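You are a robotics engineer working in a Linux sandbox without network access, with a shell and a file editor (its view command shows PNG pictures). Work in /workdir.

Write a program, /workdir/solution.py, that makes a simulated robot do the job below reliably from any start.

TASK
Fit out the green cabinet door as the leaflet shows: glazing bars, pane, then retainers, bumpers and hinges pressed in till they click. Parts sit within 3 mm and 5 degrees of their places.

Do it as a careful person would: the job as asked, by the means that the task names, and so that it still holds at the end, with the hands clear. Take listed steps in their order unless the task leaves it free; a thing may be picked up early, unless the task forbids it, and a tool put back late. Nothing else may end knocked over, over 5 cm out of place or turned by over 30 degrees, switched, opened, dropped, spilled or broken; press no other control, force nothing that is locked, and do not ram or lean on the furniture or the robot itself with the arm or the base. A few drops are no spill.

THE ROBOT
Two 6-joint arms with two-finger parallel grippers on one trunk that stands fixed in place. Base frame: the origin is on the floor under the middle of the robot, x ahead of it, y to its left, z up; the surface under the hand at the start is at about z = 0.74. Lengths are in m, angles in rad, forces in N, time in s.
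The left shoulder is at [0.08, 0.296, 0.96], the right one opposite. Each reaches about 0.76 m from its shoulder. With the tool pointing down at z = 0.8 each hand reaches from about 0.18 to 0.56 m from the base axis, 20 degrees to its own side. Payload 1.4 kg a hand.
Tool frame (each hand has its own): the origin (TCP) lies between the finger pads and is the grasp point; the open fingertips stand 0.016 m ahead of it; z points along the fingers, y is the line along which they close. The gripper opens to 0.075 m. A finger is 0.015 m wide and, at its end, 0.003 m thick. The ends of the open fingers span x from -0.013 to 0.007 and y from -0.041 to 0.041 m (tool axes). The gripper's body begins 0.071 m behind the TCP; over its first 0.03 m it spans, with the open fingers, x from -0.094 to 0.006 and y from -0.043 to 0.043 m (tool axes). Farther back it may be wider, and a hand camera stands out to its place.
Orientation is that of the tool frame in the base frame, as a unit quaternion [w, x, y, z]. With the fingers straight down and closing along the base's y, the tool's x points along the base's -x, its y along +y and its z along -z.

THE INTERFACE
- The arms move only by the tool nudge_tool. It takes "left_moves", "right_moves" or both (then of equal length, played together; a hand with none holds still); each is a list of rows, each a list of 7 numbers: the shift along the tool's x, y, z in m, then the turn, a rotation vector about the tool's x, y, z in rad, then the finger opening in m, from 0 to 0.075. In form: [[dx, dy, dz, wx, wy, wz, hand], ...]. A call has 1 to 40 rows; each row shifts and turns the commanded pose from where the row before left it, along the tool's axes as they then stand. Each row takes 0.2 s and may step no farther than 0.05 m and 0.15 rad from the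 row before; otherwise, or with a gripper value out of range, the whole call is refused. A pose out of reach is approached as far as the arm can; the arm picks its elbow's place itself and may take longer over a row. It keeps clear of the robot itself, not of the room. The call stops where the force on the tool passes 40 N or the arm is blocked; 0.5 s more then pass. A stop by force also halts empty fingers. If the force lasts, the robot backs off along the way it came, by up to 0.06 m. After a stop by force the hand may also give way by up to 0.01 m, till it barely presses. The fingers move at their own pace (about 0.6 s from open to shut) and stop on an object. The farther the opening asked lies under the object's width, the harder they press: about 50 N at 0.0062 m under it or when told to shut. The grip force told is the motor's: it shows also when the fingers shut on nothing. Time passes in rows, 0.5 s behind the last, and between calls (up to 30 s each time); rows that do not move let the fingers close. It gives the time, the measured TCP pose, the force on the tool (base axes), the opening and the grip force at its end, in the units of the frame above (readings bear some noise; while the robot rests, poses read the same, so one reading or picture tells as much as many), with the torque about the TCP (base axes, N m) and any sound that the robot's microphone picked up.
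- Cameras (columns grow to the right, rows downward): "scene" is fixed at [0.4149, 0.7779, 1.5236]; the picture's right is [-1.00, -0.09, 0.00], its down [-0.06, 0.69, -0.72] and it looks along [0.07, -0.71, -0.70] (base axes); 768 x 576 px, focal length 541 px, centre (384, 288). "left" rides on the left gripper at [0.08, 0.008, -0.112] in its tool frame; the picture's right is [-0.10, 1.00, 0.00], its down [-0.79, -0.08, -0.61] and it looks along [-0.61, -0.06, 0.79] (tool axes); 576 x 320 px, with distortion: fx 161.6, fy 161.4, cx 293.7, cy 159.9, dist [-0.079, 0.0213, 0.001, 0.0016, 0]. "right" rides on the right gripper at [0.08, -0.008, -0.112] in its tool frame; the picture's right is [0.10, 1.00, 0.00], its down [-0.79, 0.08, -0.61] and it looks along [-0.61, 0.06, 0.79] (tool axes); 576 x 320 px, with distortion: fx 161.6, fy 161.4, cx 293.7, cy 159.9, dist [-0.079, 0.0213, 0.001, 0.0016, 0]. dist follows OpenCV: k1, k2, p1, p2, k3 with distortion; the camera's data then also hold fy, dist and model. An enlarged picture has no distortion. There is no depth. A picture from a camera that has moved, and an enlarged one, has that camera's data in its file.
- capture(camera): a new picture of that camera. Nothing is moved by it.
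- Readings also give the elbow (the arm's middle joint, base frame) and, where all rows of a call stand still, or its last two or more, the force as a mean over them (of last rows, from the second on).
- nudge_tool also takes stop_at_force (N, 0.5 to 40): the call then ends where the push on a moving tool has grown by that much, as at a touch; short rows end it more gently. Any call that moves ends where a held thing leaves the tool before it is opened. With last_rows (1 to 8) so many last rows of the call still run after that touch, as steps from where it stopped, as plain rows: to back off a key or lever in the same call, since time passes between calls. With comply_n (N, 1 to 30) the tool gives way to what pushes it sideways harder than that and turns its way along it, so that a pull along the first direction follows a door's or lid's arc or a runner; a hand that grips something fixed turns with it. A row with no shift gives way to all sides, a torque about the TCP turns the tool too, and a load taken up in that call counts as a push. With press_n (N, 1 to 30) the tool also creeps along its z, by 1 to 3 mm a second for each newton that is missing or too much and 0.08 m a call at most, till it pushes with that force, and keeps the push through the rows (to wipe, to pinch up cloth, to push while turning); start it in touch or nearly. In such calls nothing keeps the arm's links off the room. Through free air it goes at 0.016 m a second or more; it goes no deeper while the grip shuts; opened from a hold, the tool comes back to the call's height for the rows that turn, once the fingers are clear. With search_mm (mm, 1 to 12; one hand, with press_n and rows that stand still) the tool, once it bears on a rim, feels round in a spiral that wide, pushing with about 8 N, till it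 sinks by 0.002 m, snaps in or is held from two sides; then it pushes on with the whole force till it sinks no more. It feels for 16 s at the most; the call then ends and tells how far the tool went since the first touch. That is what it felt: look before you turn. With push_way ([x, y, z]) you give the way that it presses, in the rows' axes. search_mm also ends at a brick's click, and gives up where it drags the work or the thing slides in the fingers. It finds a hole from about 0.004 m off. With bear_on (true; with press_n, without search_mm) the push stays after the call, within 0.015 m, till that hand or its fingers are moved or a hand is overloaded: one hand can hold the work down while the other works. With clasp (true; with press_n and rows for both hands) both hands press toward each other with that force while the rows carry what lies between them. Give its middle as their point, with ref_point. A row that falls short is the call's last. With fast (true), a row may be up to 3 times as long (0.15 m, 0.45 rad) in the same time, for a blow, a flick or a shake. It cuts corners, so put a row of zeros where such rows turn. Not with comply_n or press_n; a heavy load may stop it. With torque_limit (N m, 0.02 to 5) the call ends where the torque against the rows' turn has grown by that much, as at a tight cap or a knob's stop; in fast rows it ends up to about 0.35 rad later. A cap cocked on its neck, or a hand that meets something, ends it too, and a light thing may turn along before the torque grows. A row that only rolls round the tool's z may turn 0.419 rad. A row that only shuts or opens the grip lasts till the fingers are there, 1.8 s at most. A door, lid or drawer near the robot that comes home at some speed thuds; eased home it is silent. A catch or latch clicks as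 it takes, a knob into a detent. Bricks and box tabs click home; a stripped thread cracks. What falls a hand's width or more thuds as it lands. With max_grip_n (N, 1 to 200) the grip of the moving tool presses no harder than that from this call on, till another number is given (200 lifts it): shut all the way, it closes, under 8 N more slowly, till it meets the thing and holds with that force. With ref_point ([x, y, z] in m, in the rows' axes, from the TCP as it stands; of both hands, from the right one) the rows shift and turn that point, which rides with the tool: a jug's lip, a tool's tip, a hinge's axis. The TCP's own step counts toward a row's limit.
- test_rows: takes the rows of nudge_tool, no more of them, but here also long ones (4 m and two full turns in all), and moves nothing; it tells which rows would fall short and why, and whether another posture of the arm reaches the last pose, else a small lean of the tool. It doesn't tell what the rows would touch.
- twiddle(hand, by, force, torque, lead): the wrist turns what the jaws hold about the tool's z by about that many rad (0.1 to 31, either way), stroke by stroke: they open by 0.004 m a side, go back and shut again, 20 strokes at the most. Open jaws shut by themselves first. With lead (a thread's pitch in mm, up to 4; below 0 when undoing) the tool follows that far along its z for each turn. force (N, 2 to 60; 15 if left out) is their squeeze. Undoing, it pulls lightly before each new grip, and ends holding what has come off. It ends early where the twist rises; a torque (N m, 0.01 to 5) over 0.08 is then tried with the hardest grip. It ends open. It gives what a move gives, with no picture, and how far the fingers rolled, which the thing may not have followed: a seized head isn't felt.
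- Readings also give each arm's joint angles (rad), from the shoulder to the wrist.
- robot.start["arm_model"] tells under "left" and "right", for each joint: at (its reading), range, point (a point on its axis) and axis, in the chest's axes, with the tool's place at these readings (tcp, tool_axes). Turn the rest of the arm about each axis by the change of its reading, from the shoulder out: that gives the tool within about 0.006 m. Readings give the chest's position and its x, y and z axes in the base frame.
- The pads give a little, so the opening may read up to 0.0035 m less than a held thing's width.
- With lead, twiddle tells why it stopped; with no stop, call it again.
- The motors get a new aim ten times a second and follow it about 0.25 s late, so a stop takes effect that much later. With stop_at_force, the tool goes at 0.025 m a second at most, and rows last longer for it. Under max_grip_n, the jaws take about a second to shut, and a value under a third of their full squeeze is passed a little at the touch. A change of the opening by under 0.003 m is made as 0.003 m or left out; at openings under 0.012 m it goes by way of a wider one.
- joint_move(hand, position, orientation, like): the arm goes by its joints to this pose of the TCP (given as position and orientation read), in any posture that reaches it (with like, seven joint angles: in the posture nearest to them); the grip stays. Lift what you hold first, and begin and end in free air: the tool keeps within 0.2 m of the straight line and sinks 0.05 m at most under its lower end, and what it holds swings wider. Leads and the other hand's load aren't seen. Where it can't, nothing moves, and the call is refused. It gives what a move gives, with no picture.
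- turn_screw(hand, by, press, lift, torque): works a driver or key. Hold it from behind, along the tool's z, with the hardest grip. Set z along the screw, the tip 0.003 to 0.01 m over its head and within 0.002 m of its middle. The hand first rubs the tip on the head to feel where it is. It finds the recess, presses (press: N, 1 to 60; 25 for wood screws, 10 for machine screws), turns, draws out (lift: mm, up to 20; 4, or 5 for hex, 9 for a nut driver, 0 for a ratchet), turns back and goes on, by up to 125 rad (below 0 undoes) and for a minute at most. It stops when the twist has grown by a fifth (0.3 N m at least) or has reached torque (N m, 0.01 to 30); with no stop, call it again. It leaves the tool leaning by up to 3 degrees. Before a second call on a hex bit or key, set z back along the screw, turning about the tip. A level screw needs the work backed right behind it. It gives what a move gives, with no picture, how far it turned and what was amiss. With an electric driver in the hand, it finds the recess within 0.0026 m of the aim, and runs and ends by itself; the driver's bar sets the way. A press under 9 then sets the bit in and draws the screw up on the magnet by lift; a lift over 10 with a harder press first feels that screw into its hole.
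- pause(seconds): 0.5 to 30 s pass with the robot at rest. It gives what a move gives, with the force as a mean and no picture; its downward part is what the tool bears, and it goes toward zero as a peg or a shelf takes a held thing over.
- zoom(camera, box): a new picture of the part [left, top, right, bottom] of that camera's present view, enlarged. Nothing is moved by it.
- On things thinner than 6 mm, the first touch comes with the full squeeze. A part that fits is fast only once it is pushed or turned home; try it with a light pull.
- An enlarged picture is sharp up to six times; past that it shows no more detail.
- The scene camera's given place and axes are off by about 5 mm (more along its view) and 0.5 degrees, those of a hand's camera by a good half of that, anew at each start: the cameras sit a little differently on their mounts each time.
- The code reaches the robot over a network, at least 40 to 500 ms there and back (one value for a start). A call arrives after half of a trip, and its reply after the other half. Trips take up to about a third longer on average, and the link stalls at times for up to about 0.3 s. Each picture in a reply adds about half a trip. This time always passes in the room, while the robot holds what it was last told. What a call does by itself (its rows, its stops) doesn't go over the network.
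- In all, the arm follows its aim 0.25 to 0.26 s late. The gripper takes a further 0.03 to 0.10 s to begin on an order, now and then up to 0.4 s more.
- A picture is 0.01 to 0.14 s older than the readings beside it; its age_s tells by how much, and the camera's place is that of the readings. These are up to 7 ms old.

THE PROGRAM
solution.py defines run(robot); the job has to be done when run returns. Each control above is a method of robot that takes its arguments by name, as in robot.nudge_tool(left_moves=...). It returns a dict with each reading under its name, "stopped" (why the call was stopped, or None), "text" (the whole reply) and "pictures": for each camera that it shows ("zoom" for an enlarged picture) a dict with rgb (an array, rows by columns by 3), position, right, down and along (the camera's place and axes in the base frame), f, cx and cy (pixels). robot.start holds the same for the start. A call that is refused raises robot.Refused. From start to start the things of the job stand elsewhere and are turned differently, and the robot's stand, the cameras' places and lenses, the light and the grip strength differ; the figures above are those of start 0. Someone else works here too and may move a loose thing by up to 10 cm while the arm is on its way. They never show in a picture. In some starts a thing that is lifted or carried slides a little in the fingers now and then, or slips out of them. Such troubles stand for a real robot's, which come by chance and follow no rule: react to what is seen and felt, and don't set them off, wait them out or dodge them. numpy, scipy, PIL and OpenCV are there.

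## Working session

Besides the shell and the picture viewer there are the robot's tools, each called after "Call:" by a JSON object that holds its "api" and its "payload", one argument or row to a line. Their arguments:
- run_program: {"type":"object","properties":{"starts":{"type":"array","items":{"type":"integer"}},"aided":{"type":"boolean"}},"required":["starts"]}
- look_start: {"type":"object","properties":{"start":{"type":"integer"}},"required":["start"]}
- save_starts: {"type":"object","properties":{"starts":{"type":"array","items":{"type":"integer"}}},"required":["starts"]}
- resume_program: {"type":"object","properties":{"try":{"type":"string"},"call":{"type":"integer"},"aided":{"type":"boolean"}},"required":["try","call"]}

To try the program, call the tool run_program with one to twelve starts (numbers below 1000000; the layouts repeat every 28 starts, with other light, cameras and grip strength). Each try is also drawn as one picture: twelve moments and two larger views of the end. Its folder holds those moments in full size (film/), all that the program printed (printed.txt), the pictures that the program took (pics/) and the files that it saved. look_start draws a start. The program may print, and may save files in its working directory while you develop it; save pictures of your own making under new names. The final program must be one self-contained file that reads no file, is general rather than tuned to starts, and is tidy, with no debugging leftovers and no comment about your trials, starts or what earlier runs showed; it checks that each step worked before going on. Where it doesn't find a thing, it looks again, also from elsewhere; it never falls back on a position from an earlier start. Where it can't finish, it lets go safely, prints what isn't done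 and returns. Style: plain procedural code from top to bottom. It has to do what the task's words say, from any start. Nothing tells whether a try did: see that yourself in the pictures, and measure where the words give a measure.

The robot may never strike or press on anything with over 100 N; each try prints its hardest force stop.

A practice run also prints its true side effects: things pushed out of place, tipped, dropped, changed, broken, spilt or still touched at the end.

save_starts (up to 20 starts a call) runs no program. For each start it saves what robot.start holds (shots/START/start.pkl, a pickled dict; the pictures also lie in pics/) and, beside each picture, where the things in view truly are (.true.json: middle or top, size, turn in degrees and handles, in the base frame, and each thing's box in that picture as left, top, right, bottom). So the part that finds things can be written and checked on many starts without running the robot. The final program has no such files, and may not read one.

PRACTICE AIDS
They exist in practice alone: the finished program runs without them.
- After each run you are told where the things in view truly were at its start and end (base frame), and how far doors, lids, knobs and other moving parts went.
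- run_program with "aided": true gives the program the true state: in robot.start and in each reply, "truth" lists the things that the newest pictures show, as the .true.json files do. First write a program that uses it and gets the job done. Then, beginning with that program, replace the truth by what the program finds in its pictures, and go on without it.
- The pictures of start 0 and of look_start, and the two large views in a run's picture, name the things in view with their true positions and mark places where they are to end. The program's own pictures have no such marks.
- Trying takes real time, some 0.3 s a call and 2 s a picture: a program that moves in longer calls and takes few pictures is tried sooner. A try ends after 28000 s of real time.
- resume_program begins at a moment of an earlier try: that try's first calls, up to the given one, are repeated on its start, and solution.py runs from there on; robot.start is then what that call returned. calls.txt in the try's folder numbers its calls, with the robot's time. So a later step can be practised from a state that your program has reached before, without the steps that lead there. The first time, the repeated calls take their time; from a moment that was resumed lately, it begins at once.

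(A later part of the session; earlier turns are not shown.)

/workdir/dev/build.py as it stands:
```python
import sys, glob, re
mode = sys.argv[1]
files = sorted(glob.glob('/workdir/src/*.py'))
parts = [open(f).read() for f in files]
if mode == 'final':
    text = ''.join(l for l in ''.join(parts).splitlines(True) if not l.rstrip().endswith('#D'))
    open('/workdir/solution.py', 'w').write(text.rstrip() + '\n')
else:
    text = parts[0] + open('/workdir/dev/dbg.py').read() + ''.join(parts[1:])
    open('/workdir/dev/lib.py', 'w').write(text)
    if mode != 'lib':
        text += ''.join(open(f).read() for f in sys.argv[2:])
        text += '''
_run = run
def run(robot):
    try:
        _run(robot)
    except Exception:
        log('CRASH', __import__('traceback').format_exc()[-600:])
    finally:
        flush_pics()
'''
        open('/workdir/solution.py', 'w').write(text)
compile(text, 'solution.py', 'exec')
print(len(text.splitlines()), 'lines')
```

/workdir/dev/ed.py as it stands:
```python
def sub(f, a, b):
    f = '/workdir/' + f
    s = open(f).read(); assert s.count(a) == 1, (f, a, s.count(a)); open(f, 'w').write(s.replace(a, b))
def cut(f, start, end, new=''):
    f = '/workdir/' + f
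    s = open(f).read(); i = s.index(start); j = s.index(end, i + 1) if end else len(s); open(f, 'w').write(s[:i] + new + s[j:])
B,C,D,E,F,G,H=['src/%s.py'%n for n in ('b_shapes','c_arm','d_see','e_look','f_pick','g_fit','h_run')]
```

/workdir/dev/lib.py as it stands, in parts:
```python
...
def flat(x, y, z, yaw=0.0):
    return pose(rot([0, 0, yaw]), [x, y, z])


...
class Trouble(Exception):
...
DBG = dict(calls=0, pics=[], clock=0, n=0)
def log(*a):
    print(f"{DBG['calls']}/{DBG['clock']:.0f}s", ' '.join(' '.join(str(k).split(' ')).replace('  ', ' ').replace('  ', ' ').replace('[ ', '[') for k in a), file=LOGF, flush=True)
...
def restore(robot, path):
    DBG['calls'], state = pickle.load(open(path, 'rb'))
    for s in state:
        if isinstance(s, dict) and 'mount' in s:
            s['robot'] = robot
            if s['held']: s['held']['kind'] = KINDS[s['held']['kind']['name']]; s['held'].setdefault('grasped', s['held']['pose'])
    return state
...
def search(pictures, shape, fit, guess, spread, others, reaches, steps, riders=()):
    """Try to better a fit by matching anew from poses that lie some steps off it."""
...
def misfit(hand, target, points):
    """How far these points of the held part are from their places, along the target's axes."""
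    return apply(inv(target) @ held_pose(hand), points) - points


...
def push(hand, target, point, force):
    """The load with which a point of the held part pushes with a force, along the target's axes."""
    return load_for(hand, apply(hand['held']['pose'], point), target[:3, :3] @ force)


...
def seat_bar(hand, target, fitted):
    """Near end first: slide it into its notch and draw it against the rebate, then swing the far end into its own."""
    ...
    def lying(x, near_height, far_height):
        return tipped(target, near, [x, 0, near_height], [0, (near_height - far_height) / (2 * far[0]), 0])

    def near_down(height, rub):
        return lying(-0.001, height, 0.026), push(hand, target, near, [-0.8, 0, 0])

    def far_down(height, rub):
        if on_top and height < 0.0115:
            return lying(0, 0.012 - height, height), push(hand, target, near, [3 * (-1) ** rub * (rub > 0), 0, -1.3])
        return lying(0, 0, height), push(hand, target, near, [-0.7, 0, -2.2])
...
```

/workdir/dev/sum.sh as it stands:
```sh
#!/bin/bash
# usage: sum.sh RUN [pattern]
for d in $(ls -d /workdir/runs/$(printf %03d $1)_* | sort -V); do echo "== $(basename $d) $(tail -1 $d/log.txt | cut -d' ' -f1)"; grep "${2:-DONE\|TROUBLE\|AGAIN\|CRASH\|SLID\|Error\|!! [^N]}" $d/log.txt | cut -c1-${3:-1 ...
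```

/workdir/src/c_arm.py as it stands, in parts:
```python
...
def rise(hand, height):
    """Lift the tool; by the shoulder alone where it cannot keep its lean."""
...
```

Call:
{"api": "run_program", "payload": {
  "starts": [177,182,183,184,185,186,187,188,189,190,191,192],
  "aided": true
}}

```text
start 177: the program ran to its end; ended at 1441 s after 870 calls; force stops 0; side effects: none; picture: runs/087_start177/film.png
truly, at the start (base frame, m): long glazing bar middle [0.508, 0.186, 0.746], turned -6.0 degrees; short glazing bar middle [0.502, 0.243, 0.746], turned -83.0 degrees; short glazing bar middle [0.505, 0.287, 0.746], turned -90.0 degrees; clear pane middle [0.532, -0.401, 0.757], turned 16.0 degrees; glass retainer middle [0.448, 0.393, 0.758], turned -77.0 degrees; glass retainer middle [0.499, 0.404, 0.758], turned -77.0 degrees; glass retainer middle [0.55, 0.416, 0.758], turned -77.0 degrees; glass retainer middle [0.458, 0.346, 0.758], turned -77.0 degrees; stem bumper middle [0.509, 0.358, 0.757], turned -77.0 degrees; stem bumper middle [0.56, 0.369, 0.757], turned -77.0 degrees; cup hinge middle [0.634, 0.258, 0.78], turned -97.0 degrees; cup hinge middle [0.696, 0.376, 0.78], turned -110.0 degrees; green door frame middle [0.535, -0.05, 0.751], turned -90.0 degrees; fittings block middle [0.504, 0.381, 0.748], turned -77.0 degrees
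truly, at the end (base frame, m): long glazing bar middle [0.535, -0.05, 0.751], turned -90.0 degrees; short glazing bar middle [0.536, -0.01, 0.751], turned -90.0 degrees; short glazing bar middle [0.535, -0.091, 0.751], turned -90.0 degrees; clear pane middle [0.536, -0.051, 0.774], turned 90.0 degrees; glass retainer middle [0.535, -0.187, 0.765], turned -138.0 degrees; glass retainer middle [0.536, 0.087, 0.765], turned -114.0 degrees; glass retainer middle [0.448, -0.05, 0.765], turned -131.0 degrees; glass retainer middle [0.622, -0.05, 0.765], turned -114.0 degrees; stem bumper middle [0.43, -0.205, 0.763], turned -136.0 degrees; stem bumper middle [0.431, 0.105, 0.763], turned -112.0 degrees; cup hinge middle [0.643, -0.16, 0.79], turned -90.0 degrees; cup hinge middle [0.643, 0.06, 0.79], turned -90.0 degrees; fittings block middle [0.5, 0.381, 0.748], turned -78.0 degrees
Trying again: the long bar would not go in.

start 182: the program ran to its end; ended at 904 s after 653 calls; force stops 0; side effects: none; picture: runs/087_start182/film.png
truly, at the start (base frame, m): long glazing bar middle [0.471, 0.196, 0.746], turned 2.0 degrees; short glazing bar middle [0.554, 0.238, 0.746], turned -93.0 degrees; short glazing bar middle [0.476, 0.288, 0.746], turned -96.0 degrees; clear pane middle [0.645, -0.394, 0.757], turned -29.0 degrees; glass retainer middle [0.458, 0.429, 0.758], turned -106.0 degrees; glass retainer middle [0.508, 0.415, 0.758], turned -106.0 degrees; glass retainer middle [0.558, 0.401, 0.758], turned -106.0 degrees; glass retainer middle [0.445, 0.383, 0.758], turned -106.0 degrees; stem bumper middle [0.495, 0.369, 0.757], turned -106.0 degrees; stem bumper middle [0.545, 0.354, 0.757], turned -106.0 degrees; cup hinge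 middle [0.691, 0.283, 0.78], turned -93.0 degrees; cup hinge middle [0.647, 0.398, 0.78], turned -71.0 degrees; green door frame middle [0.535, -0.05, 0.751], turned -90.0 degrees; fittings block middle [0.501, 0.392, 0.748], turned -106.0 degrees
truly, at the end (base frame, m): long glazing bar middle [0.534, -0.05, 0.751], turned -90.0 degrees; short glazing bar middle [0.534, -0.009, 0.751], turned -90.0 degrees; short glazing bar middle [0.535, -0.091, 0.751], turned -90.0 degrees; clear pane middle [0.535, -0.051, 0.774], turned 90.0 degrees; glass retainer middle [0.621, -0.05, 0.765], turned -157.0 degrees; glass retainer middle [0.534, 0.087, 0.765], turned -143.0 degrees; glass retainer middle [0.447, -0.05, 0.765], turned -160.0 degrees; glass retainer middle [0.534, -0.187, 0.765], turned -166.0 degrees; stem bumper middle [0.429, -0.205, 0.763], turned -169.0 degrees; stem bumper middle [0.429, 0.105, 0.763], turned -142.0 degrees; cup hinge middle [0.641, 0.06, 0.79], turned -90.0 degrees; cup hinge middle [0.642, -0.16, 0.79], turned -90.0 degrees; fittings block middle [0.497, 0.391, 0.748], turned -107.0 degrees

start 183: the program ran to its end; ended at 1093 s after 638 calls; force stops 0; side effects: none; picture: runs/087_start183/film.png
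truly, at the start (base frame, m): long glazing bar middle [0.596, 0.166, 0.746], turned 4.0 degrees; short glazing bar middle [0.425, 0.256, 0.746], turned -90.0 degrees; short glazing bar middle [0.482, 0.306, 0.746], turned -94.0 degrees; clear pane middle [0.511, -0.365, 0.757], turned 10.0 degrees; glass retainer middle [0.431, 0.414, 0.758], turned -92.0 degrees; glass retainer middle [0.483, 0.413, 0.758], turned -92.0 degrees; glass retainer middle [0.535, 0.411, 0.758], turned -92.0 degrees; glass retainer middle [0.429, 0.366, 0.758], turned -92.0 degrees; stem bumper middle [0.481, 0.365, 0.757], turned -92.0 degrees; stem bumper middle [0.533, 0.363, 0.757], turned -92.0 degrees; cup hinge middle [0.65, 0.274, 0.78], turned -87.0 degrees; cup hinge middle [0.614, 0.395, 0.78], turned -114.0 degrees; fittings block middle [0.482, 0.389, 0.748], turned -92.0 degrees; green door frame middle [0.535, -0.05, 0.751], turned -90.0 degrees
truly, at the end (base frame, m): long glazing bar middle [0.534, -0.049, 0.751], turned -90.0 degrees; short glazing bar middle [0.534, -0.008, 0.751], turned -90.0 degrees; short glazing bar middle [0.534, -0.09, 0.751], turned -90.0 degrees; clear pane middle [0.534, -0.05, 0.774], turned 90.0 degrees; glass retainer middle [0.621, -0.049, 0.765], turned -138.0 degrees; glass retainer middle [0.534, 0.088, 0.765], turned -132.0 degrees; glass retainer middle [0.447, -0.049, 0.765], turned -145.0 degrees; glass retainer middle [0.534, -0.186, 0.765], turned -146.0 degrees; stem bumper middle [0.429, -0.204, 0.763], turned -152.0 degrees; cup hinge middle [0.641, 0.061, 0.79], turned -90.0 degrees; cup hinge middle [0.641, -0.159, 0.79], turned -90.0 degrees; fittings block middle [0.477, 0.388, 0.748], turned -91.0 degrees

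start 184: the program ran to its end; ended at 925 s after 600 calls; force stops 0; side effects: none; picture: runs/087_start184/film.png
truly, at the start (base frame, m): long glazing bar middle [0.534, 0.185, 0.746], turned -6.0 degrees; short glazing bar middle [0.496, 0.246, 0.746], turned -81.0 degrees; short glazing bar middle [0.478, 0.299, 0.746], turned -93.0 degrees; clear pane middle [0.588, -0.392, 0.757], turned -17.0 degrees; glass retainer middle [0.371, 0.402, 0.758], turned -63.0 degrees; glass retainer middle [0.417, 0.425, 0.758], turned -63.0 degrees; glass retainer middle [0.464, 0.448, 0.758], turned -63.0 degrees; glass retainer middle [0.392, 0.359, 0.758], turned -63.0 degrees; stem bumper middle [0.439, 0.382, 0.757], turned -63.0 degrees; stem bumper middle [0.485, 0.405, 0.757], turned -63.0 degrees; cup hinge middle [0.641, 0.257, 0.78], turned -101.0 degrees; cup hinge middle [0.732, 0.331, 0.78], turned -96.0 degrees; green door frame middle [0.535, -0.05, 0.751], turned -90.0 degrees; fittings block middle [0.428, 0.403, 0.748], turned -63.0 degrees
truly, at the end (base frame, m): long glazing bar middle [0.534, -0.05, 0.751], turned -90.0 degrees; short glazing bar middle [0.535, -0.009, 0.751], turned -90.0 degrees; short glazing bar middle [0.534, -0.091, 0.751], turned -90.0 degrees; clear pane middle [0.534, -0.05, 0.774], turned 90.0 degrees; glass retainer middle [0.534, -0.187, 0.765], turned -128.0 degrees; glass retainer middle [0.534, 0.087, 0.765], turned -106.0 degrees; glass retainer middle [0.447, -0.05, 0.765], turned -124.0 degrees; glass retainer middle [0.621, -0.05, 0.765], turned -98.0 degrees; stem bumper middle [0.429, -0.205, 0.763], turned -129.0 degrees; stem bumper middle [0.429, 0.105, 0.763], turned -104.0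 degrees; cup hinge middle [0.641, -0.16, 0.79], turned -90.0 degrees; cup hinge middle [0.641, 0.06, 0.79], turned -90.0 degrees; fittings block middle [0.424, 0.402, 0.748], turned -63.0 degrees

start 185: the program ran to its end; ended at 834 s after 620 calls; force stops 0; side effects: none; picture: runs/087_start185/film.png
truly, at the start (base frame, m): long glazing bar middle [0.545, 0.184, 0.746], turned 5.0 degrees; short glazing bar middle [0.502, 0.25, 0.746], turned -88.0 degrees; short glazing bar middle [0.478, 0.302, 0.746], turned -104.0 degrees; clear pane middle [0.609, -0.37, 0.757], turned -14.0 degrees; glass retainer middle [0.321, 0.417, 0.758], turned -90.0 degrees; glass retainer middle [0.373, 0.417, 0.758], turned -90.0 degrees; glass retainer middle [0.425, 0.418, 0.758], turned -90.0 degrees; glass retainer middle [0.321, 0.369, 0.758], turned -90.0 degrees; stem bumper middle [0.373, 0.369, 0.757], turned -90.0 degrees; stem bumper middle [0.425, 0.37, 0.757], turned -90.0 degrees; cup hinge middle [0.658, 0.267, 0.78], turned -81.0 degrees; cup hinge middle [0.499, 0.416, 0.78], turned -104.0 degrees; fittings block middle [0.373, 0.393, 0.748], turned -90.0 degrees; green door frame middle [0.535, -0.05, 0.751], turned -90.0 degrees
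truly, at the end (base frame, m): long glazing bar middle [0.535, -0.05, 0.751], turned -90.0 degrees; short glazing bar middle [0.535, -0.009, 0.751], turned -90.0 degrees; short glazing bar middle [0.535, -0.092, 0.751], turned -90.0 degrees; clear pane middle [0.535, -0.05, 0.774], turned 90.0 degrees; glass retainer middle [0.622, -0.05, 0.765], turned -160.0 degrees; glass retainer middle [0.535, 0.087, 0.765], turned -138.0 degrees; glass retainer middle [0.448, -0.05, 0.765], turned -150.0 degrees; glass retainer middle [0.535, -0.187, 0.765], turned 180.0 degrees; stem bumper middle [0.43, -0.206, 0.763], turned -156.0 degrees; stem bumper middle [0.43, 0.104, 0.763], turned -130.0 degrees; cup hinge middle [0.642, 0.06, 0.79], turned -90.0 degrees; cup hinge middle [0.642, -0.16, 0.79], turned -90.0 degrees; fittings block middle [0.37, 0.394, 0.748], turned -91.0 degrees

start 186: the program ran to its end; ended at 966 s after 631 calls; force stops 0; side effects: none; picture: runs/087_start186/film.png
truly, at the start (base frame, m): long glazing bar middle [0.48, 0.181, 0.746], turned 4.0 degrees; short glazing bar middle [0.465, 0.231, 0.746], turned -94.0 degrees; short glazing bar middle [0.439, 0.272, 0.746], turned -87.0 degrees; clear pane middle [0.596, -0.376, 0.757], turned 21.0 degrees; glass retainer middle [0.426, 0.412, 0.758], turned -104.0 degrees; glass retainer middle [0.476, 0.4, 0.758], turned -104.0 degrees; glass retainer middle [0.527, 0.388, 0.758], turned -104.0 degrees; glass retainer middle [0.414, 0.366, 0.758], turned -104.0 degrees; stem bumper middle [0.465, 0.353, 0.757], turned -104.0 degrees; stem bumper middle [0.515, 0.341, 0.757], turned -104.0 degrees; cup hinge middle [0.61, 0.251, 0.78], turned -86.0 degrees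; cup hinge middle [0.689, 0.256, 0.78], turned -100.0 degrees; fittings block middle [0.471, 0.377, 0.748], turned -104.0 degrees; green door frame middle [0.535, -0.05, 0.751], turned -90.0 degrees
truly, at the end (base frame, m): long glazing bar middle [0.535, -0.05, 0.751], turned -90.0 degrees; short glazing bar middle [0.535, -0.091, 0.751], turned -90.0 degrees; short glazing bar middle [0.535, -0.009, 0.751], turned -90.0 degrees; clear pane middle [0.534, -0.051, 0.774], turned 90.0 degrees; glass retainer middle [0.622, -0.05, 0.765], turned -157.0 degrees; glass retainer middle [0.535, 0.087, 0.765], turned -143.0 degrees; glass retainer middle [0.448, -0.05, 0.765], turned -156.0 degrees; glass retainer middle [0.535, -0.187, 0.765], turned -163.0 degrees; stem bumper middle [0.43, -0.205, 0.763], turned -168.0 degrees; stem bumper middle [0.43, 0.105, 0.763], turned -137.0 degrees; cup hinge middle [0.642, -0.16, 0.79], turned -90.0 degrees; cup hinge middle [0.642, 0.06, 0.79], turned -90.0 degrees; fittings block middle [0.468, 0.375, 0.748], turned -103.0 degrees

start 187: the program ran to its end; ended at 1100 s after 614 calls; force stops 0; side effects: none; picture: runs/087_start187/film.png
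truly, at the start (base frame, m): long glazing bar middle [0.455, 0.178, 0.746], turned 5.0 degrees; short glazing bar middle [0.424, 0.249, 0.746], turned -82.0 degrees; short glazing bar middle [0.495, 0.289, 0.746], turned -90.0 degrees; clear pane middle [0.452, -0.371, 0.757], turned -23.0 degrees; glass retainer middle [0.351, 0.432, 0.758], turned -106.0 degrees; glass retainer middle [0.401, 0.418, 0.758], turned -106.0 degrees; glass retainer middle [0.452, 0.404, 0.758], turned -106.0 degrees; glass retainer middle [0.338, 0.386, 0.758], turned -106.0 degrees; stem bumper middle [0.389, 0.372, 0.757], turned -106.0 degrees; stem bumper middle [0.439, 0.358, 0.757], turned -106.0 degrees; cup hinge middle [0.695, 0.285, 0.78], turned -120.0 degrees; cup hinge middle [0.601, 0.349, 0.78], turned -66.0 degrees; green door frame middle [0.535, -0.05, 0.751], turned -90.0 degrees; fittings block middle [0.395, 0.395, 0.748], turned -106.0 degrees
truly, at the end (base frame, m): long glazing bar middle [0.535, -0.05, 0.751], turned -90.0 degrees; short glazing bar middle [0.535, -0.008, 0.751], turned -90.0 degrees; short glazing bar middle [0.535, -0.091, 0.751], turned -90.0 degrees; clear pane middle [0.534, -0.05, 0.774], turned 90.0 degrees; glass retainer middle [0.622, -0.05, 0.765], turned -166.0 degrees; glass retainer middle [0.535, 0.087, 0.765], turned -150.0 degrees; glass retainer middle [0.448, -0.05, 0.765], turned -165.0 degrees; glass retainer middle [0.534, -0.187, 0.765], turned 174.0 degrees; stem bumper middle [0.429, -0.205, 0.763], turned -174.0 degrees; stem bumper middle [0.43, 0.105, 0.763], turned -145.0 degrees; cup hinge middle [0.642, 0.06, 0.79], turned -90.0 degrees; cup hinge middle [0.642, -0.16, 0.79], turned -91.0 degrees; fittings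 block middle [0.39, 0.396, 0.748], turned -107.0 degrees

start 188: the program ran to its end; ended at 955 s after 707 calls; force stops 0; side effects: none; picture: runs/087_start188/film.png
truly, at the start (base frame, m): long glazing bar middle [0.485, 0.186, 0.746], turned -4.0 degrees; short glazing bar middle [0.479, 0.241, 0.746], turned -93.0 degrees; short glazing bar middle [0.406, 0.28, 0.746], turned -87.0 degrees; clear pane middle [0.458, -0.389, 0.757], turned -28.0 degrees; glass retainer middle [0.43, 0.437, 0.758], turned -92.0 degrees; glass retainer middle [0.482, 0.435, 0.758], turned -92.0 degrees; glass retainer middle [0.534, 0.433, 0.758], turned -92.0 degrees; glass retainer middle [0.429, 0.389, 0.758], turned -92.0 degrees; stem bumper middle [0.481, 0.387, 0.757], turned -92.0 degrees; stem bumper middle [0.533, 0.385, 0.757], turned -92.0 degrees; cup hinge middle [0.701, 0.282, 0.78], turned -114.0 degrees; cup hinge middle [0.635, 0.391, 0.78], turned -108.0 degrees; fittings block middle [0.482, 0.411, 0.748], turned -92.0 degrees; green door frame middle [0.535, -0.05, 0.751], turned -90.0 degrees
truly, at the end (base frame, m): long glazing bar middle [0.534, -0.05, 0.751], turned -90.0 degrees; short glazing bar middle [0.534, -0.009, 0.751], turned -90.0 degrees; short glazing bar middle [0.534, -0.09, 0.751], turned -90.0 degrees; clear pane middle [0.535, -0.05, 0.774], turned 90.0 degrees; glass retainer middle [0.621, -0.05, 0.765], turned -147.0 degrees; glass retainer middle [0.534, 0.087, 0.765], turned -133.0 degrees; glass retainer middle [0.447, -0.05, 0.765], turned -148.0 degrees; glass retainer middle [0.534, -0.187, 0.765], turned -149.0 degrees; stem bumper middle [0.429, -0.205, 0.763], turned -155.0 degrees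; stem bumper middle [0.429, 0.105, 0.763], turned -128.0 degrees; cup hinge middle [0.641, 0.06, 0.79], turned -90.0 degrees; cup hinge middle [0.641, -0.16, 0.79], turned -90.0 degrees; fittings block middle [0.475, 0.41, 0.748], turned -91.0 degrees
Trying again: the long bar is no longer where it was.

start 189: the program ran to its end; ended at 942 s after 686 calls; force stops 0; side effects: none; picture: runs/087_start189/film.png
truly, at the start (base frame, m): long glazing bar middle [0.496, 0.193, 0.746], turned -1.0 degrees; short glazing bar middle [0.413, 0.248, 0.746], turned -94.0 degrees; short glazing bar middle [0.495, 0.289, 0.746], turned -90.0 degrees; clear pane middle [0.485, -0.387, 0.757], turned 27.0 degrees; glass retainer middle [0.372, 0.427, 0.758], turned -110.0 degrees; glass retainer middle [0.421, 0.409, 0.758], turned -110.0 degrees; glass retainer middle [0.47, 0.391, 0.758], turned -110.0 degrees; glass retainer middle [0.356, 0.382, 0.758], turned -110.0 degrees; stem bumper middle [0.404, 0.364, 0.757], turned -110.0 degrees; stem bumper middle [0.453, 0.346, 0.757], turned -110.0 degrees; cup hinge middle [0.633, 0.271, 0.78], turned -85.0 degrees; cup hinge middle [0.72, 0.375, 0.78], turned -120.0 degrees; fittings block middle [0.413, 0.386, 0.748], turned -110.0 degrees; green door frame middle [0.535, -0.05, 0.751], turned -90.0 degrees
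truly, at the end (base frame, m): long glazing bar middle [0.535, -0.05, 0.751], turned -90.0 degrees; short glazing bar middle [0.535, -0.01, 0.751], turned -90.0 degrees; short glazing bar middle [0.534, -0.092, 0.751], turned -90.0 degrees; clear pane middle [0.534, -0.051, 0.774], turned 90.0 degrees; glass retainer middle [0.622, -0.05, 0.765], turned -164.0 degrees; glass retainer middle [0.534, 0.087, 0.765], turned -151.0 degrees; glass retainer middle [0.448, -0.051, 0.765], turned -165.0 degrees; glass retainer middle [0.535, -0.187, 0.765], turned -176.0 degrees; stem bumper middle [0.43, -0.206, 0.763], turned -170.0 degrees; stem bumper middle [0.429, 0.104, 0.763], turned -146.0 degrees; cup hinge middle [0.642, -0.16, 0.79], turned -90.0 degrees; cup hinge middle [0.642, 0.06, 0.79], turned -90.0 degrees; fittings block middle [0.413, 0.386, 0.748], turned -111.0 degrees

start 190: the program ran to its end; ended at 1004 s after 612 calls; force stops 0; side effects: none; picture: runs/087_start190/film.png
truly, at the start (base frame, m): long glazing bar middle [0.495, 0.191, 0.746], turned -2.0 degrees; short glazing bar middle [0.559, 0.243, 0.746], turned -99.0 degrees; short glazing bar middle [0.507, 0.308, 0.746], turned -93.0 degrees; clear pane middle [0.425, -0.371, 0.757], turned 9.0 degrees; glass retainer middle [0.433, 0.41, 0.758], turned -81.0 degrees; glass retainer middle [0.484, 0.418, 0.758], turned -81.0 degrees; glass retainer middle [0.535, 0.427, 0.758], turned -81.0 degrees; glass retainer middle [0.441, 0.362, 0.758], turned -81.0 degrees; stem bumper middle [0.492, 0.371, 0.757], turned -81.0 degrees; stem bumper middle [0.543, 0.38, 0.757], turned -81.0 degrees; cup hinge middle [0.707, 0.169, 0.78], turned -100.0 degrees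; cup hinge middle [0.647, 0.351, 0.78], turned -56.0 degrees; green door frame middle [0.535, -0.05, 0.751], turned -90.0 degrees; fittings block middle [0.488, 0.395, 0.748], turned -81.0 degrees
truly, at the end (base frame, m): long glazing bar middle [0.534, -0.05, 0.751], turned -90.0 degrees; short glazing bar middle [0.535, -0.009, 0.751], turned -90.0 degrees; short glazing bar middle [0.535, -0.09, 0.751], turned -90.0 degrees; clear pane middle [0.535, -0.048, 0.774], turned 90.0 degrees; glass retainer middle [0.621, -0.049, 0.765], turned -128.0 degrees; glass retainer middle [0.534, 0.088, 0.765], turned -119.0 degrees; glass retainer middle [0.447, -0.049, 0.765], turned -136.0 degrees; glass retainer middle [0.534, -0.186, 0.765], turned -137.0 degrees; stem bumper middle [0.429, -0.204, 0.763], turned -141.0 degrees; stem bumper middle [0.429, 0.106, 0.763], turned -116.0 degrees; cup hinge middle [0.641, 0.061, 0.79], turned -90.0 degrees; cup hinge middle [0.641, -0.159, 0.79], turned -90.0 degrees; fittings block middle [0.485, 0.395, 0.748], turned -80.0 degrees

start 191: the program ran to its end; ended at 867 s after 613 calls; force stops 0; side effects: none; picture: runs/087_start191/film.png
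truly, at the start (base frame, m): long glazing bar middle [0.434, 0.185, 0.746], turned 0.0 degrees; short glazing bar middle [0.583, 0.23, 0.746], turned -82.0 degrees; short glazing bar middle [0.411, 0.248, 0.746], turned -111.0 degrees; clear pane middle [0.438, -0.397, 0.757], turned -5.0 degrees; glass retainer middle [0.467, 0.456, 0.758], turned -123.0 degrees; glass retainer middle [0.51, 0.428, 0.758], turned -123.0 degrees; glass retainer middle [0.554, 0.4, 0.758], turned -123.0 degrees; glass retainer middle [0.441, 0.416, 0.758], turned -123.0 degrees; stem bumper middle [0.484, 0.388, 0.757], turned -123.0 degrees; stem bumper middle [0.528, 0.359, 0.757], turned -123.0 degrees; cup hinge middle [0.707, 0.241, 0.78], turned -96.0 degrees; cup hinge middle [0.697, 0.335, 0.78], turned -91.0 degrees; green door frame middle [0.535, -0.05, 0.751], turned -90.0 degrees; fittings block middle [0.497, 0.408, 0.748], turned -123.0 degrees
truly, at the end (base frame, m): long glazing bar middle [0.536, -0.051, 0.751], turned -90.0 degrees; short glazing bar middle [0.536, -0.01, 0.751], turned -90.0 degrees; short glazing bar middle [0.535, -0.092, 0.751], turned -90.0 degrees; clear pane middle [0.535, -0.051, 0.774], turned 90.0 degrees; glass retainer middle [0.622, -0.051, 0.765], turned -180.0 degrees; glass retainer middle [0.535, 0.086, 0.765], turned -163.0 degrees; glass retainer middle [0.448, -0.051, 0.765], turned -177.0 degrees; glass retainer middle [0.535, -0.188, 0.765], turned 173.0 degrees; stem bumper middle [0.43, -0.206, 0.763], turned 171.0 degrees; stem bumper middle [0.43, 0.104, 0.763], turned -159.0 degrees; cup hinge middle [0.643, 0.059, 0.79], turned -90.0 degrees; cup hinge middle [0.643, -0.161, 0.79], turned -90.0 degrees; fittings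 block middle [0.488, 0.407, 0.748], turned -123.0 degrees

start 192: the program ran to its end; ended at 1157 s after 769 calls; force stops 0; side effects: none; picture: runs/087_start192/film.png
truly, at the start (base frame, m): long glazing bar middle [0.474, 0.202, 0.746], turned 2.0 degrees; short glazing bar middle [0.461, 0.257, 0.746], turned -88.0 degrees; short glazing bar middle [0.495, 0.289, 0.746], turned -90.0 degrees; clear pane middle [0.455, -0.368, 0.757], turned 19.0 degrees; glass retainer middle [0.403, 0.393, 0.758], turned -79.0 degrees; glass retainer middle [0.454, 0.402, 0.758], turned -79.0 degrees; glass retainer middle [0.505, 0.412, 0.758], turned -79.0 degrees; glass retainer middle [0.412, 0.345, 0.758], turned -79.0 degrees; stem bumper middle [0.463, 0.355, 0.757], turned -79.0 degrees; stem bumper middle [0.514, 0.365, 0.757], turned -79.0 degrees; cup hinge middle [0.646, 0.26, 0.78], turned -104.0 degrees; cup hinge middle [0.725, 0.263, 0.78], turned -126.0 degrees; green door frame middle [0.535, -0.05, 0.751], turned -90.0 degrees; fittings block middle [0.458, 0.379, 0.748], turned -79.0 degrees
truly, at the end (base frame, m): long glazing bar middle [0.534, -0.049, 0.751], turned -90.0 degrees; short glazing bar middle [0.534, -0.008, 0.751], turned -90.0 degrees; short glazing bar middle [0.534, -0.091, 0.751], turned -90.0 degrees; clear pane middle [0.534, -0.05, 0.774], turned 90.0 degrees; glass retainer middle [0.621, -0.05, 0.765], turned -125.0 degrees; glass retainer middle [0.534, 0.087, 0.765], turned -117.0 degrees; glass retainer middle [0.447, -0.049, 0.765], turned -134.0 degrees; glass retainer middle [0.534, -0.187, 0.765], turned -130.0 degrees; stem bumper middle [0.429, -0.204, 0.763], turned -139.0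 degrees; stem bumper middle [0.429, 0.106, 0.763], turned -114.0 degrees; cup hinge middle [0.641, -0.16, 0.79], turned -90.0 degrees; cup hinge middle [0.642, 0.06, 0.79], turned -90.0 degrees; fittings block middle [0.458, 0.38, 0.748], turned -80.0 degrees
```

```bash
cd /workdir; dev/sum.sh 87 "TROUBLE\|AGAIN\|SHOULDER\|CRASH\|where" 200; grep -c "heard: snap" runs/087_*/log.txt | cut -d: -f2 | xargs; grep -h " press " runs/087_*/log.txt | awk '{print $3}' | sort -n | uniq -c
```

```text
== 087_start177 868/1435s
89/156s AGAIN
137/228s AGAIN
177/285s AGAIN
206/328s AGAIN
206/328s TROUBLE the long bar would not go in ['-2 1 22 y-91 t5', '-33 293 6 y-83 t0', '-30 337 6 y-90 t0']
206/328s  where put_in < fit_part [array([398.8, 1136.2, 1026.2, 654. , 916.1, -1099.5]), array([-430.9, 78.4, 1675.8, 1223.8, 1570.8, 59.3])]
419/671s AGAIN
== 087_start182 651/898s
== 087_start183 636/1087s
== 087_start184 598/919s
== 087_start185 618/829s
== 087_start186 629/960s
== 087_start187 612/1093s
== 087_start188 705/949s
59/87s TROUBLE the long bar is no longer where it was ['24 261 6 y-4 t0', '-56 291 6 y-93 t0', '-129 330 6 y-87 t0']
59/87s  where look_again < take_hold < pick < put_in < fit_part [array([339.6, 353.1, 2330.2, -118.7, 1720.8, 267.3]), array([-435.7, 75. , 1684.2, 1285.1, 1555.7, 29.9])]
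225/297s AGAIN
277/354s AGAIN
== 087_start189 683/935s
479/647s PRESS AGAIN
== 087_start190 610/997s
== 087_start191 611/862s
== 087_start192 767/1151s
138/202s AGAIN
8 8 8 8 8 8 8 8 8 8 8 8
     97 16
     75 23
     35 30
     10 37
      2 44
      1 51
```

```bash
cd /workdir; awk -F/ '$1>=57 && $1<=140' runs/087_start177/log.txt | grep -v "  door\|  held\|  part" | cut -c1-170; echo; awk -F/ '$1>=455 && $1<=500' runs/087_start189/log.txt | grep -v "  door\|  held\|  part" | cut -c1-170
```

```text
65/118s  grasp miss [-0.1 0.3 0.5]
66/119s  width 0.013 59.2 [-47.1 -0.2 61.3]
69/122s  up [-28. 235.9 102.7] 0 truth -29 236 103 y-6 t0
71/130s CHECKPOINT carried0 71
74/132s  at [1.2 -0. 32.6 -11.7 -41.1 10. ] truth 0 1 44 y-89 t2 est [0.1 -1. 43.6] 2
79/142s  work [0. 0.] [1. 1.3 15.5] 2 1 32 y-90 t2
81/145s  work [0. 0.] [-0.1 1.9 15.6] 3 3 33 y-90 t2
83/148s  work [0. -0.7] [-1.5 -1.4 15.5] -1 4 33 y-90 t2
85/150s  work [0. 0.7] [-1.6 -0.9 15.4] 0 4 32 y-90 t2
87/153s  work [0. 1.] [-1.6 -0.2 15.3] 1 4 32 y-90 t2
89/156s  work [0. 1.2] [-1.2 15.2 15.7] 14 4 33 y-91 t4
89/156s AGAIN
93/160s  at [3.6 -0.4 32.5 0.9 -48.2 -3.6] truth 0 0 44 y-90 t2 est [-0.5 -3.3 43.5] 3
98/170s  work [0. 0.] [1.7 1.4 15.3] 2 1 31 y-90 t2
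100/173s  work [0. 0.] [0.9 1.6 15.3] 2 2 34 y-90 t3
102/176s  work [-0. -0.7] [-1.1 -0.8 15.2] 0 4 33 y-90 t2
104/179s  work [-0. -1.] [-1.3 -1.1 15.1] 0 4 32 y-90 t2
106/182s  work [0. 0.7] [-1.3 -0.9 15. ] 0 4 32 y-90 t2
108/184s  work [0. 1.] [1. 8.9 15.3] 8 2 34 y-91 t3
110/187s  work [-0. -0.4] [-0.9 2.5 15. ] 4 4 32 y-90 t2
112/190s  work [-0. -0.7] [-1. 2. 15.] 3 4 32 y-90 t2
114/193s  work [-0. -0.9] [-1.9 -1. 14.9] -1 5 32 y-90 t2
116/196s  work [-0. -1.2] [-2.2 -2.6 14.9] -1 5 32 y-90 t2
118/199s  work [0. 0.4] [-2.2 -2.4 14.8] -1 5 31 y-90 t2
120/202s  work [0. 0.7] [-2.2 -1. 14.6] -1 5 31 y-90 t2
122/205s  work [0. 0.9] [-1.8 0.8 14.6] 2 5 31 y-90 t2
124/208s  work [0. 1.2] [1. 9.9 14.9] 10 2 33 y-90 t3
126/210s  work [-0. -0.3] [-0.8 5.1 14.6] 6 4 32 y-90 t2
128/213s  work [-0. -0.5] [-1.9 2.7 14.5] 3 5 31 y-90 t1
130/216s  work [-0. -0.8] [-1.9 2.9 14.4] 4 5 31 y-90 t2
132/219s  work [-0. -1.] [-1.8 2.7 14.4] 3 5 31 y-90 t2
134/222s  work [-0. -1.3] [-1.8 2.8 14.3] 3 5 31 y-90 t2
136/225s  work [-0. -1.5] [-1.8 2.8 14.3] 3 5 31 y-90 t1
137/228s AGAIN

455/616s  at [-0.3 0.8 22.7 6.7 -1.8 -5.7] truth -104 -155 45 y-171 t4 est [-104.6 -154.3 45.1] 0
460/622s  work [0. 0.] [-1. -1.2 9.9] -106 -155 32 y-170 t4
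462/625s  work [0. 0.] [-2.1 -0.3 3.1] -106 -154 25 y-171 t5
464/628s  press 16 5 [-0.2 -0.1 2.6 -1.7 -0.3 -0.7] 0.0146 -106 -154 25 y-170 t5
465/631s  press 23 7 [-0.1 -0.1 2.5 1.8 2.3 -0.7] 0.0146 -106 -154 25 y-170 t5
466/633s  !! stopped in row 6 (left hand): the arm was blocked (hand on something outside); the commanded pose is now the measured one []
467/634s  press 30 4 [0.2 -2.2 7.2 -15.3 -9. -0.6] 0.0146 -105 -156 29 y-170 t4
468/636s  !! stopped in row 6 (left hand): the arm was blocked (hand on something outside); the commanded pose is now the measured one []
469/636s  press 37 4 [-0.3 -1.9 3.4 -7.8 -1.7 -0.9] 0.0146 -105 -155 25 y-170 t4
470/638s  !! stopped in row 6 (left hand): the arm was blocked (hand on something outside); the commanded pose is now the measured one []
471/639s  press 44 5 [0.2 -2.4 4.6 -15.8 -10.1 -4.2] 0.0146 -104 -156 26 y-171 t3
472/640s  !! stopped in row 6 (left hand): the arm was blocked (hand on something outside); the commanded pose is now the measured one []
473/641s  press 51 5 [-0.1 -2.5 3.2 -9.3 -7.2 -2.6] 0.0146 -104 -156 25 y-171 t2
478/645s INSPECT bumper 0.99 0.96 94 [0.1 -0.2 -0.2 0.1 -0.1 0. ] -104 -156 24 y-170 t0
479/647s PRESS AGAIN
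485/662s  hover [0.1 -3. 4.4 -10.8 0.7 -1.4]
491/669s  top bumper 29 [1.7 -0.1 1.7]
493/671s  press 16 3 [-0.2 0.2 0.7 0.9 -0.5 -1. ] 0.0 -104 -156 24 y-171 t0
494/673s  press 23 4 [-0.3 0.2 0.5 1.2 -1.4 -1. ] 0.0 -104 -156 24 y-171 t0
495/675s  !! None ['heard: snap']
495/675s  press 30 3 [-0.6 0.1 -0.6 0.2 2.4 -1. ] 0.0 -104 -156 23 y-170 t0
500/682s DONE bumper -104 -156 23 y-170 t0
500/682s CHECKPOINT done9 500
```

```bash
cd /workdir; python3 - <<'E'
import re, glob, numpy as np
firsts=[]; 
for f in sorted(glob.glob('runs/08[47]_*/log.txt')+glob.glob('runs/06[0-2]_*/log.txt')):
    L=open(f).read().splitlines(); part=None; seq=[]
    for l in L:
        if 'PICK' in l: part=l.split('PICK')[1].split('[')[0].strip()
        if part and 'bar' in part:
            if '  at ' in l: seq=[]
            m=re.search(r'work \[.*?\] \[(.*?)\] (\S+) (\S+) (\S+)',l)
            if m:
                seq.append([float(x) for x in m.group(1).split()])
                if len(seq)==1: firsts.append((part[5:9],*seq[0]))
            if '  draw' in l: seq.append([9,9,9])
            if 'AGAIN' in l: print(f[5:17], part, len(seq), 'z', [round(s[2]) for s in seq], 'x', [round(s[0]) for s in seq][:3], 'y', round(seq[-1][1]))
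for p in ('long','shor'):
    a=np.array([f[1:] for f in firsts if f[0]==p]); print(p, len(a), 'x', a[:,0].mean().round(1), a[:,0].std().round(1), np.sort(a[:,2]).round(1))
E
```

```text
060_start57/ left short bar 27 z [13, 13, 13, 13, 10, 4, 0, 23, 20, 17, 14, 13, 12, 12, 12, 12, 12, 12, 11, 11, 11, 11, 11, 10, 10, 10, 10] x [4, 4, 3] y 0
060_start57/ left short bar 22 z [7, 2, 23, 23, 23, 23, 23, 22, 21, 19, 18, 17, 15, 15, 15, 14, 14, 14, 14, 14, 14, 14] x [2, 0, -1] y 0
061_start120 left short bar 9 z [8, 0, 19, 16, 13, 12, 12, 10, 8] x [3, 1, -1] y -1
061_start122 left long bar 24 z [11, 11, 7, 3, 23, 19, 16, 16, 15, 15, 15, 15, 14, 14, 14, 14, 13, 13, 13, 13, 13, 13, 12, 12] x [1, 1, 0] y 0
061_start130 left short bar 18 z [22, 18, 17, 20, 17, 17, 17, 17, 17, 17, 17, 16, 16, 16, 17, 16, 16, 16] x [7, -9, -9] y -5
084_start158 left short bar 17 z [20, 17, 17, 17, 17, 17, 17, 17, 17, 17, 17, 17, 17, 17, 17, 17, 17] x [4, -8, -8] y -6
087_start177 left long bar 6 z [16, 16, 16, 15, 15, 16] x [1, 0, -2] y 15
087_start177 left long bar 20 z [15, 15, 15, 15, 15, 15, 15, 15, 15, 15, 15, 15, 15, 15, 15, 14, 14, 14, 14, 14] x [2, 1, -1] y 3
087_start177 left long bar 16 z [15, 15, 15, 15, 15, 15, 15, 15, 15, 15, 15, 15, 15, 15, 15, 15] x [2, 2, 0] y 13
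087_start177 left long bar 11 z [10, 10, 10, 10, 10, 8, 5, 0, 9, 9, 9] x [3, 3, 3] y 9
087_start177 left short bar 26 z [12, 12, 12, 10, 6, 0, 22, 20, 18, 16, 13, 13, 13, 13, 13, 13, 13, 13, 13, 12, 12, 12, 12, 12, 12, 12] x [3, 3, 2] y 0
087_start188 left short bar 6 z [10, 4, 1, 9, 9, 9] x [7, 8, 9] y 9
087_start188 left short bar 23 z [9, 3, 0, 25, 22, 19, 17, 15, 13, 13, 13, 13, 12, 12, 12, 11, 11, 11, 11, 11, 11, 11, 10] x [3, 0, 1] y 1
087_start192 left long bar 31 z [11, 11, 11, 11, 10, 6, 3, 0, 9, 9, 9, 25, 24, 23, 22, 19, 17, 15, 14, 14, 14, 14, 14, 14, 14, 14, 14, 14, 14, 13, 13] x [4, 2, 2] y 1
long 47 x 2.4 1.0 [ 7.2  7.8  8.2  8.2  9.6 10.2 10.7 10.9 10.9 11.  11.1 11.2 11.3 11.3
 11.3 11.3 11.4 11.4 11.4 11.5 11.5 11.6 11.6 11.7 11.7 11.7 11.7 11.8
 11.8 11.8 11.8 11.8 11.9 11.9 11.9 11.9 11.9 12.1 12.2 12.3 12.3 12.9
 15.1 15.3 15.5 15.5 19.6]
shor 88 x 3.9 1.3 [ 6.1  6.4  6.7  7.   7.1  7.4  7.4  7.9  8.2  8.3  8.9  9.   9.   9.2
  9.5  9.8  9.9 10.  10.5 11.1 11.2 11.3 11.3 11.3 11.4 11.4 11.4 11.4
 11.4 11.5 11.5 11.5 11.5 11.6 11.6 11.6 11.6 11.6 11.6 11.6 11.6 11.6
 11.6 11.6 11.6 11.7 11.7 11.7 11.7 11.7 11.8 11.8 11.8 11.8 11.8 11.9
 11.9 11.9 11.9 11.9 11.9 11.9 12.  12.  12.  12.  12.1 12.2 12.3 12.3
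 12.3 12.4 12.5 12.6 12.7 12.7 12.8 14.2 15.  15.4 15.6 16.1 16.4 16.8
 17.3 18.4 20.3 22.3]
```

```bash
cd /workdir; PYTHONPATH=dev python3 - <<'E'
from ed import *
sub(G, """    def near_down(height, rub):
        return""", """    def near_down(height, rub):
        if height > 0.0118:
            # The end lies on top of the rail, and has to come off it into the rebate.
            short = misfit(hand, target, near)[0] < 0.003
            return lying(0.0035, height, 0.026), push(hand, target, near, [1.2 * short, 0, 0])
        return""")
E
cat > dev/e43.py <<'E'

def run(robot):
    left, right, target, fitted = restore(robot, '/workdir/runs/087_start177/ck_carried0.pkl')
    hands = DBG['hands'] = dict(left=left, right=right); hand = left; DBG['part'] = 'long bar'
    for trial in range(6):
        log('RESULT', seat_bar(hand, target, fitted))
        rise(hand, 0.05)
        if trial >= 2:
            hand['held']['pose'] = hand['held']['grasped'] = hand['held']['grasped'] @ flat(0.0008, 0, 0)
E
python3 dev/build.py dev dev/e43.py
```

```text
1771 lines
```

Call:
{"api": "resume_program", "payload": {
  "try": "087_start177",
  "call": 71,
  "aided": true
}}

```text
start 177: the program ran to its end; ended at 628 s after 346 calls; force stops 0; side effects: long bar is still touched; picture: runs/088_start177/film.png
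truly, at the start (base frame, m): long glazing bar middle [0.508, 0.186, 0.746], turned -6.0 degrees; short glazing bar middle [0.502, 0.243, 0.746], turned -83.0 degrees; short glazing bar middle [0.505, 0.287, 0.746], turned -90.0 degrees; clear pane middle [0.532, -0.401, 0.757], turned 16.0 degrees; glass retainer middle [0.448, 0.393, 0.758], turned -77.0 degrees; glass retainer middle [0.499, 0.404, 0.758], turned -77.0 degrees; glass retainer middle [0.55, 0.416, 0.758], turned -77.0 degrees; glass retainer middle [0.458, 0.346, 0.758], turned -77.0 degrees; stem bumper middle [0.509, 0.358, 0.757], turned -77.0 degrees; stem bumper middle [0.56, 0.369, 0.757], turned -77.0 degrees; cup hinge middle [0.634, 0.258, 0.78], turned -97.0 degrees; cup hinge middle [0.696, 0.376, 0.78], turned -110.0 degrees; green door frame middle [0.535, -0.05, 0.751], turned -90.0 degrees; fittings block middle [0.504, 0.381, 0.748], turned -77.0 degrees
truly, at the end (base frame, m): long glazing bar middle [0.534, -0.047, 0.8], turned -90.0 degrees; short glazing bar middle [0.502, 0.243, 0.746], turned -83.0 degrees; short glazing bar middle [0.505, 0.287, 0.746], turned -90.0 degrees; clear pane middle [0.532, -0.401, 0.757], turned 16.0 degrees; glass retainer middle [0.448, 0.393, 0.758], turned -77.0 degrees; glass retainer middle [0.499, 0.404, 0.758], turned -77.0 degrees; glass retainer middle [0.55, 0.416, 0.758], turned -77.0 degrees; stem bumper middle [0.56, 0.369, 0.757], turned -77.0 degrees; cup hinge middle [0.634, 0.258, 0.78], turned -97.0 degrees; cup hinge middle [0.696, 0.376, 0.78], turned -110.0 degrees; green door frame middle [0.536, -0.049, 0.751], turned -90.0 degrees; leaflet middle [0.812, 0.02, 0.873], turned -84.0 degrees; fittings block middle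 [0.504, 0.381, 0.748], turned -77.0 degrees
```

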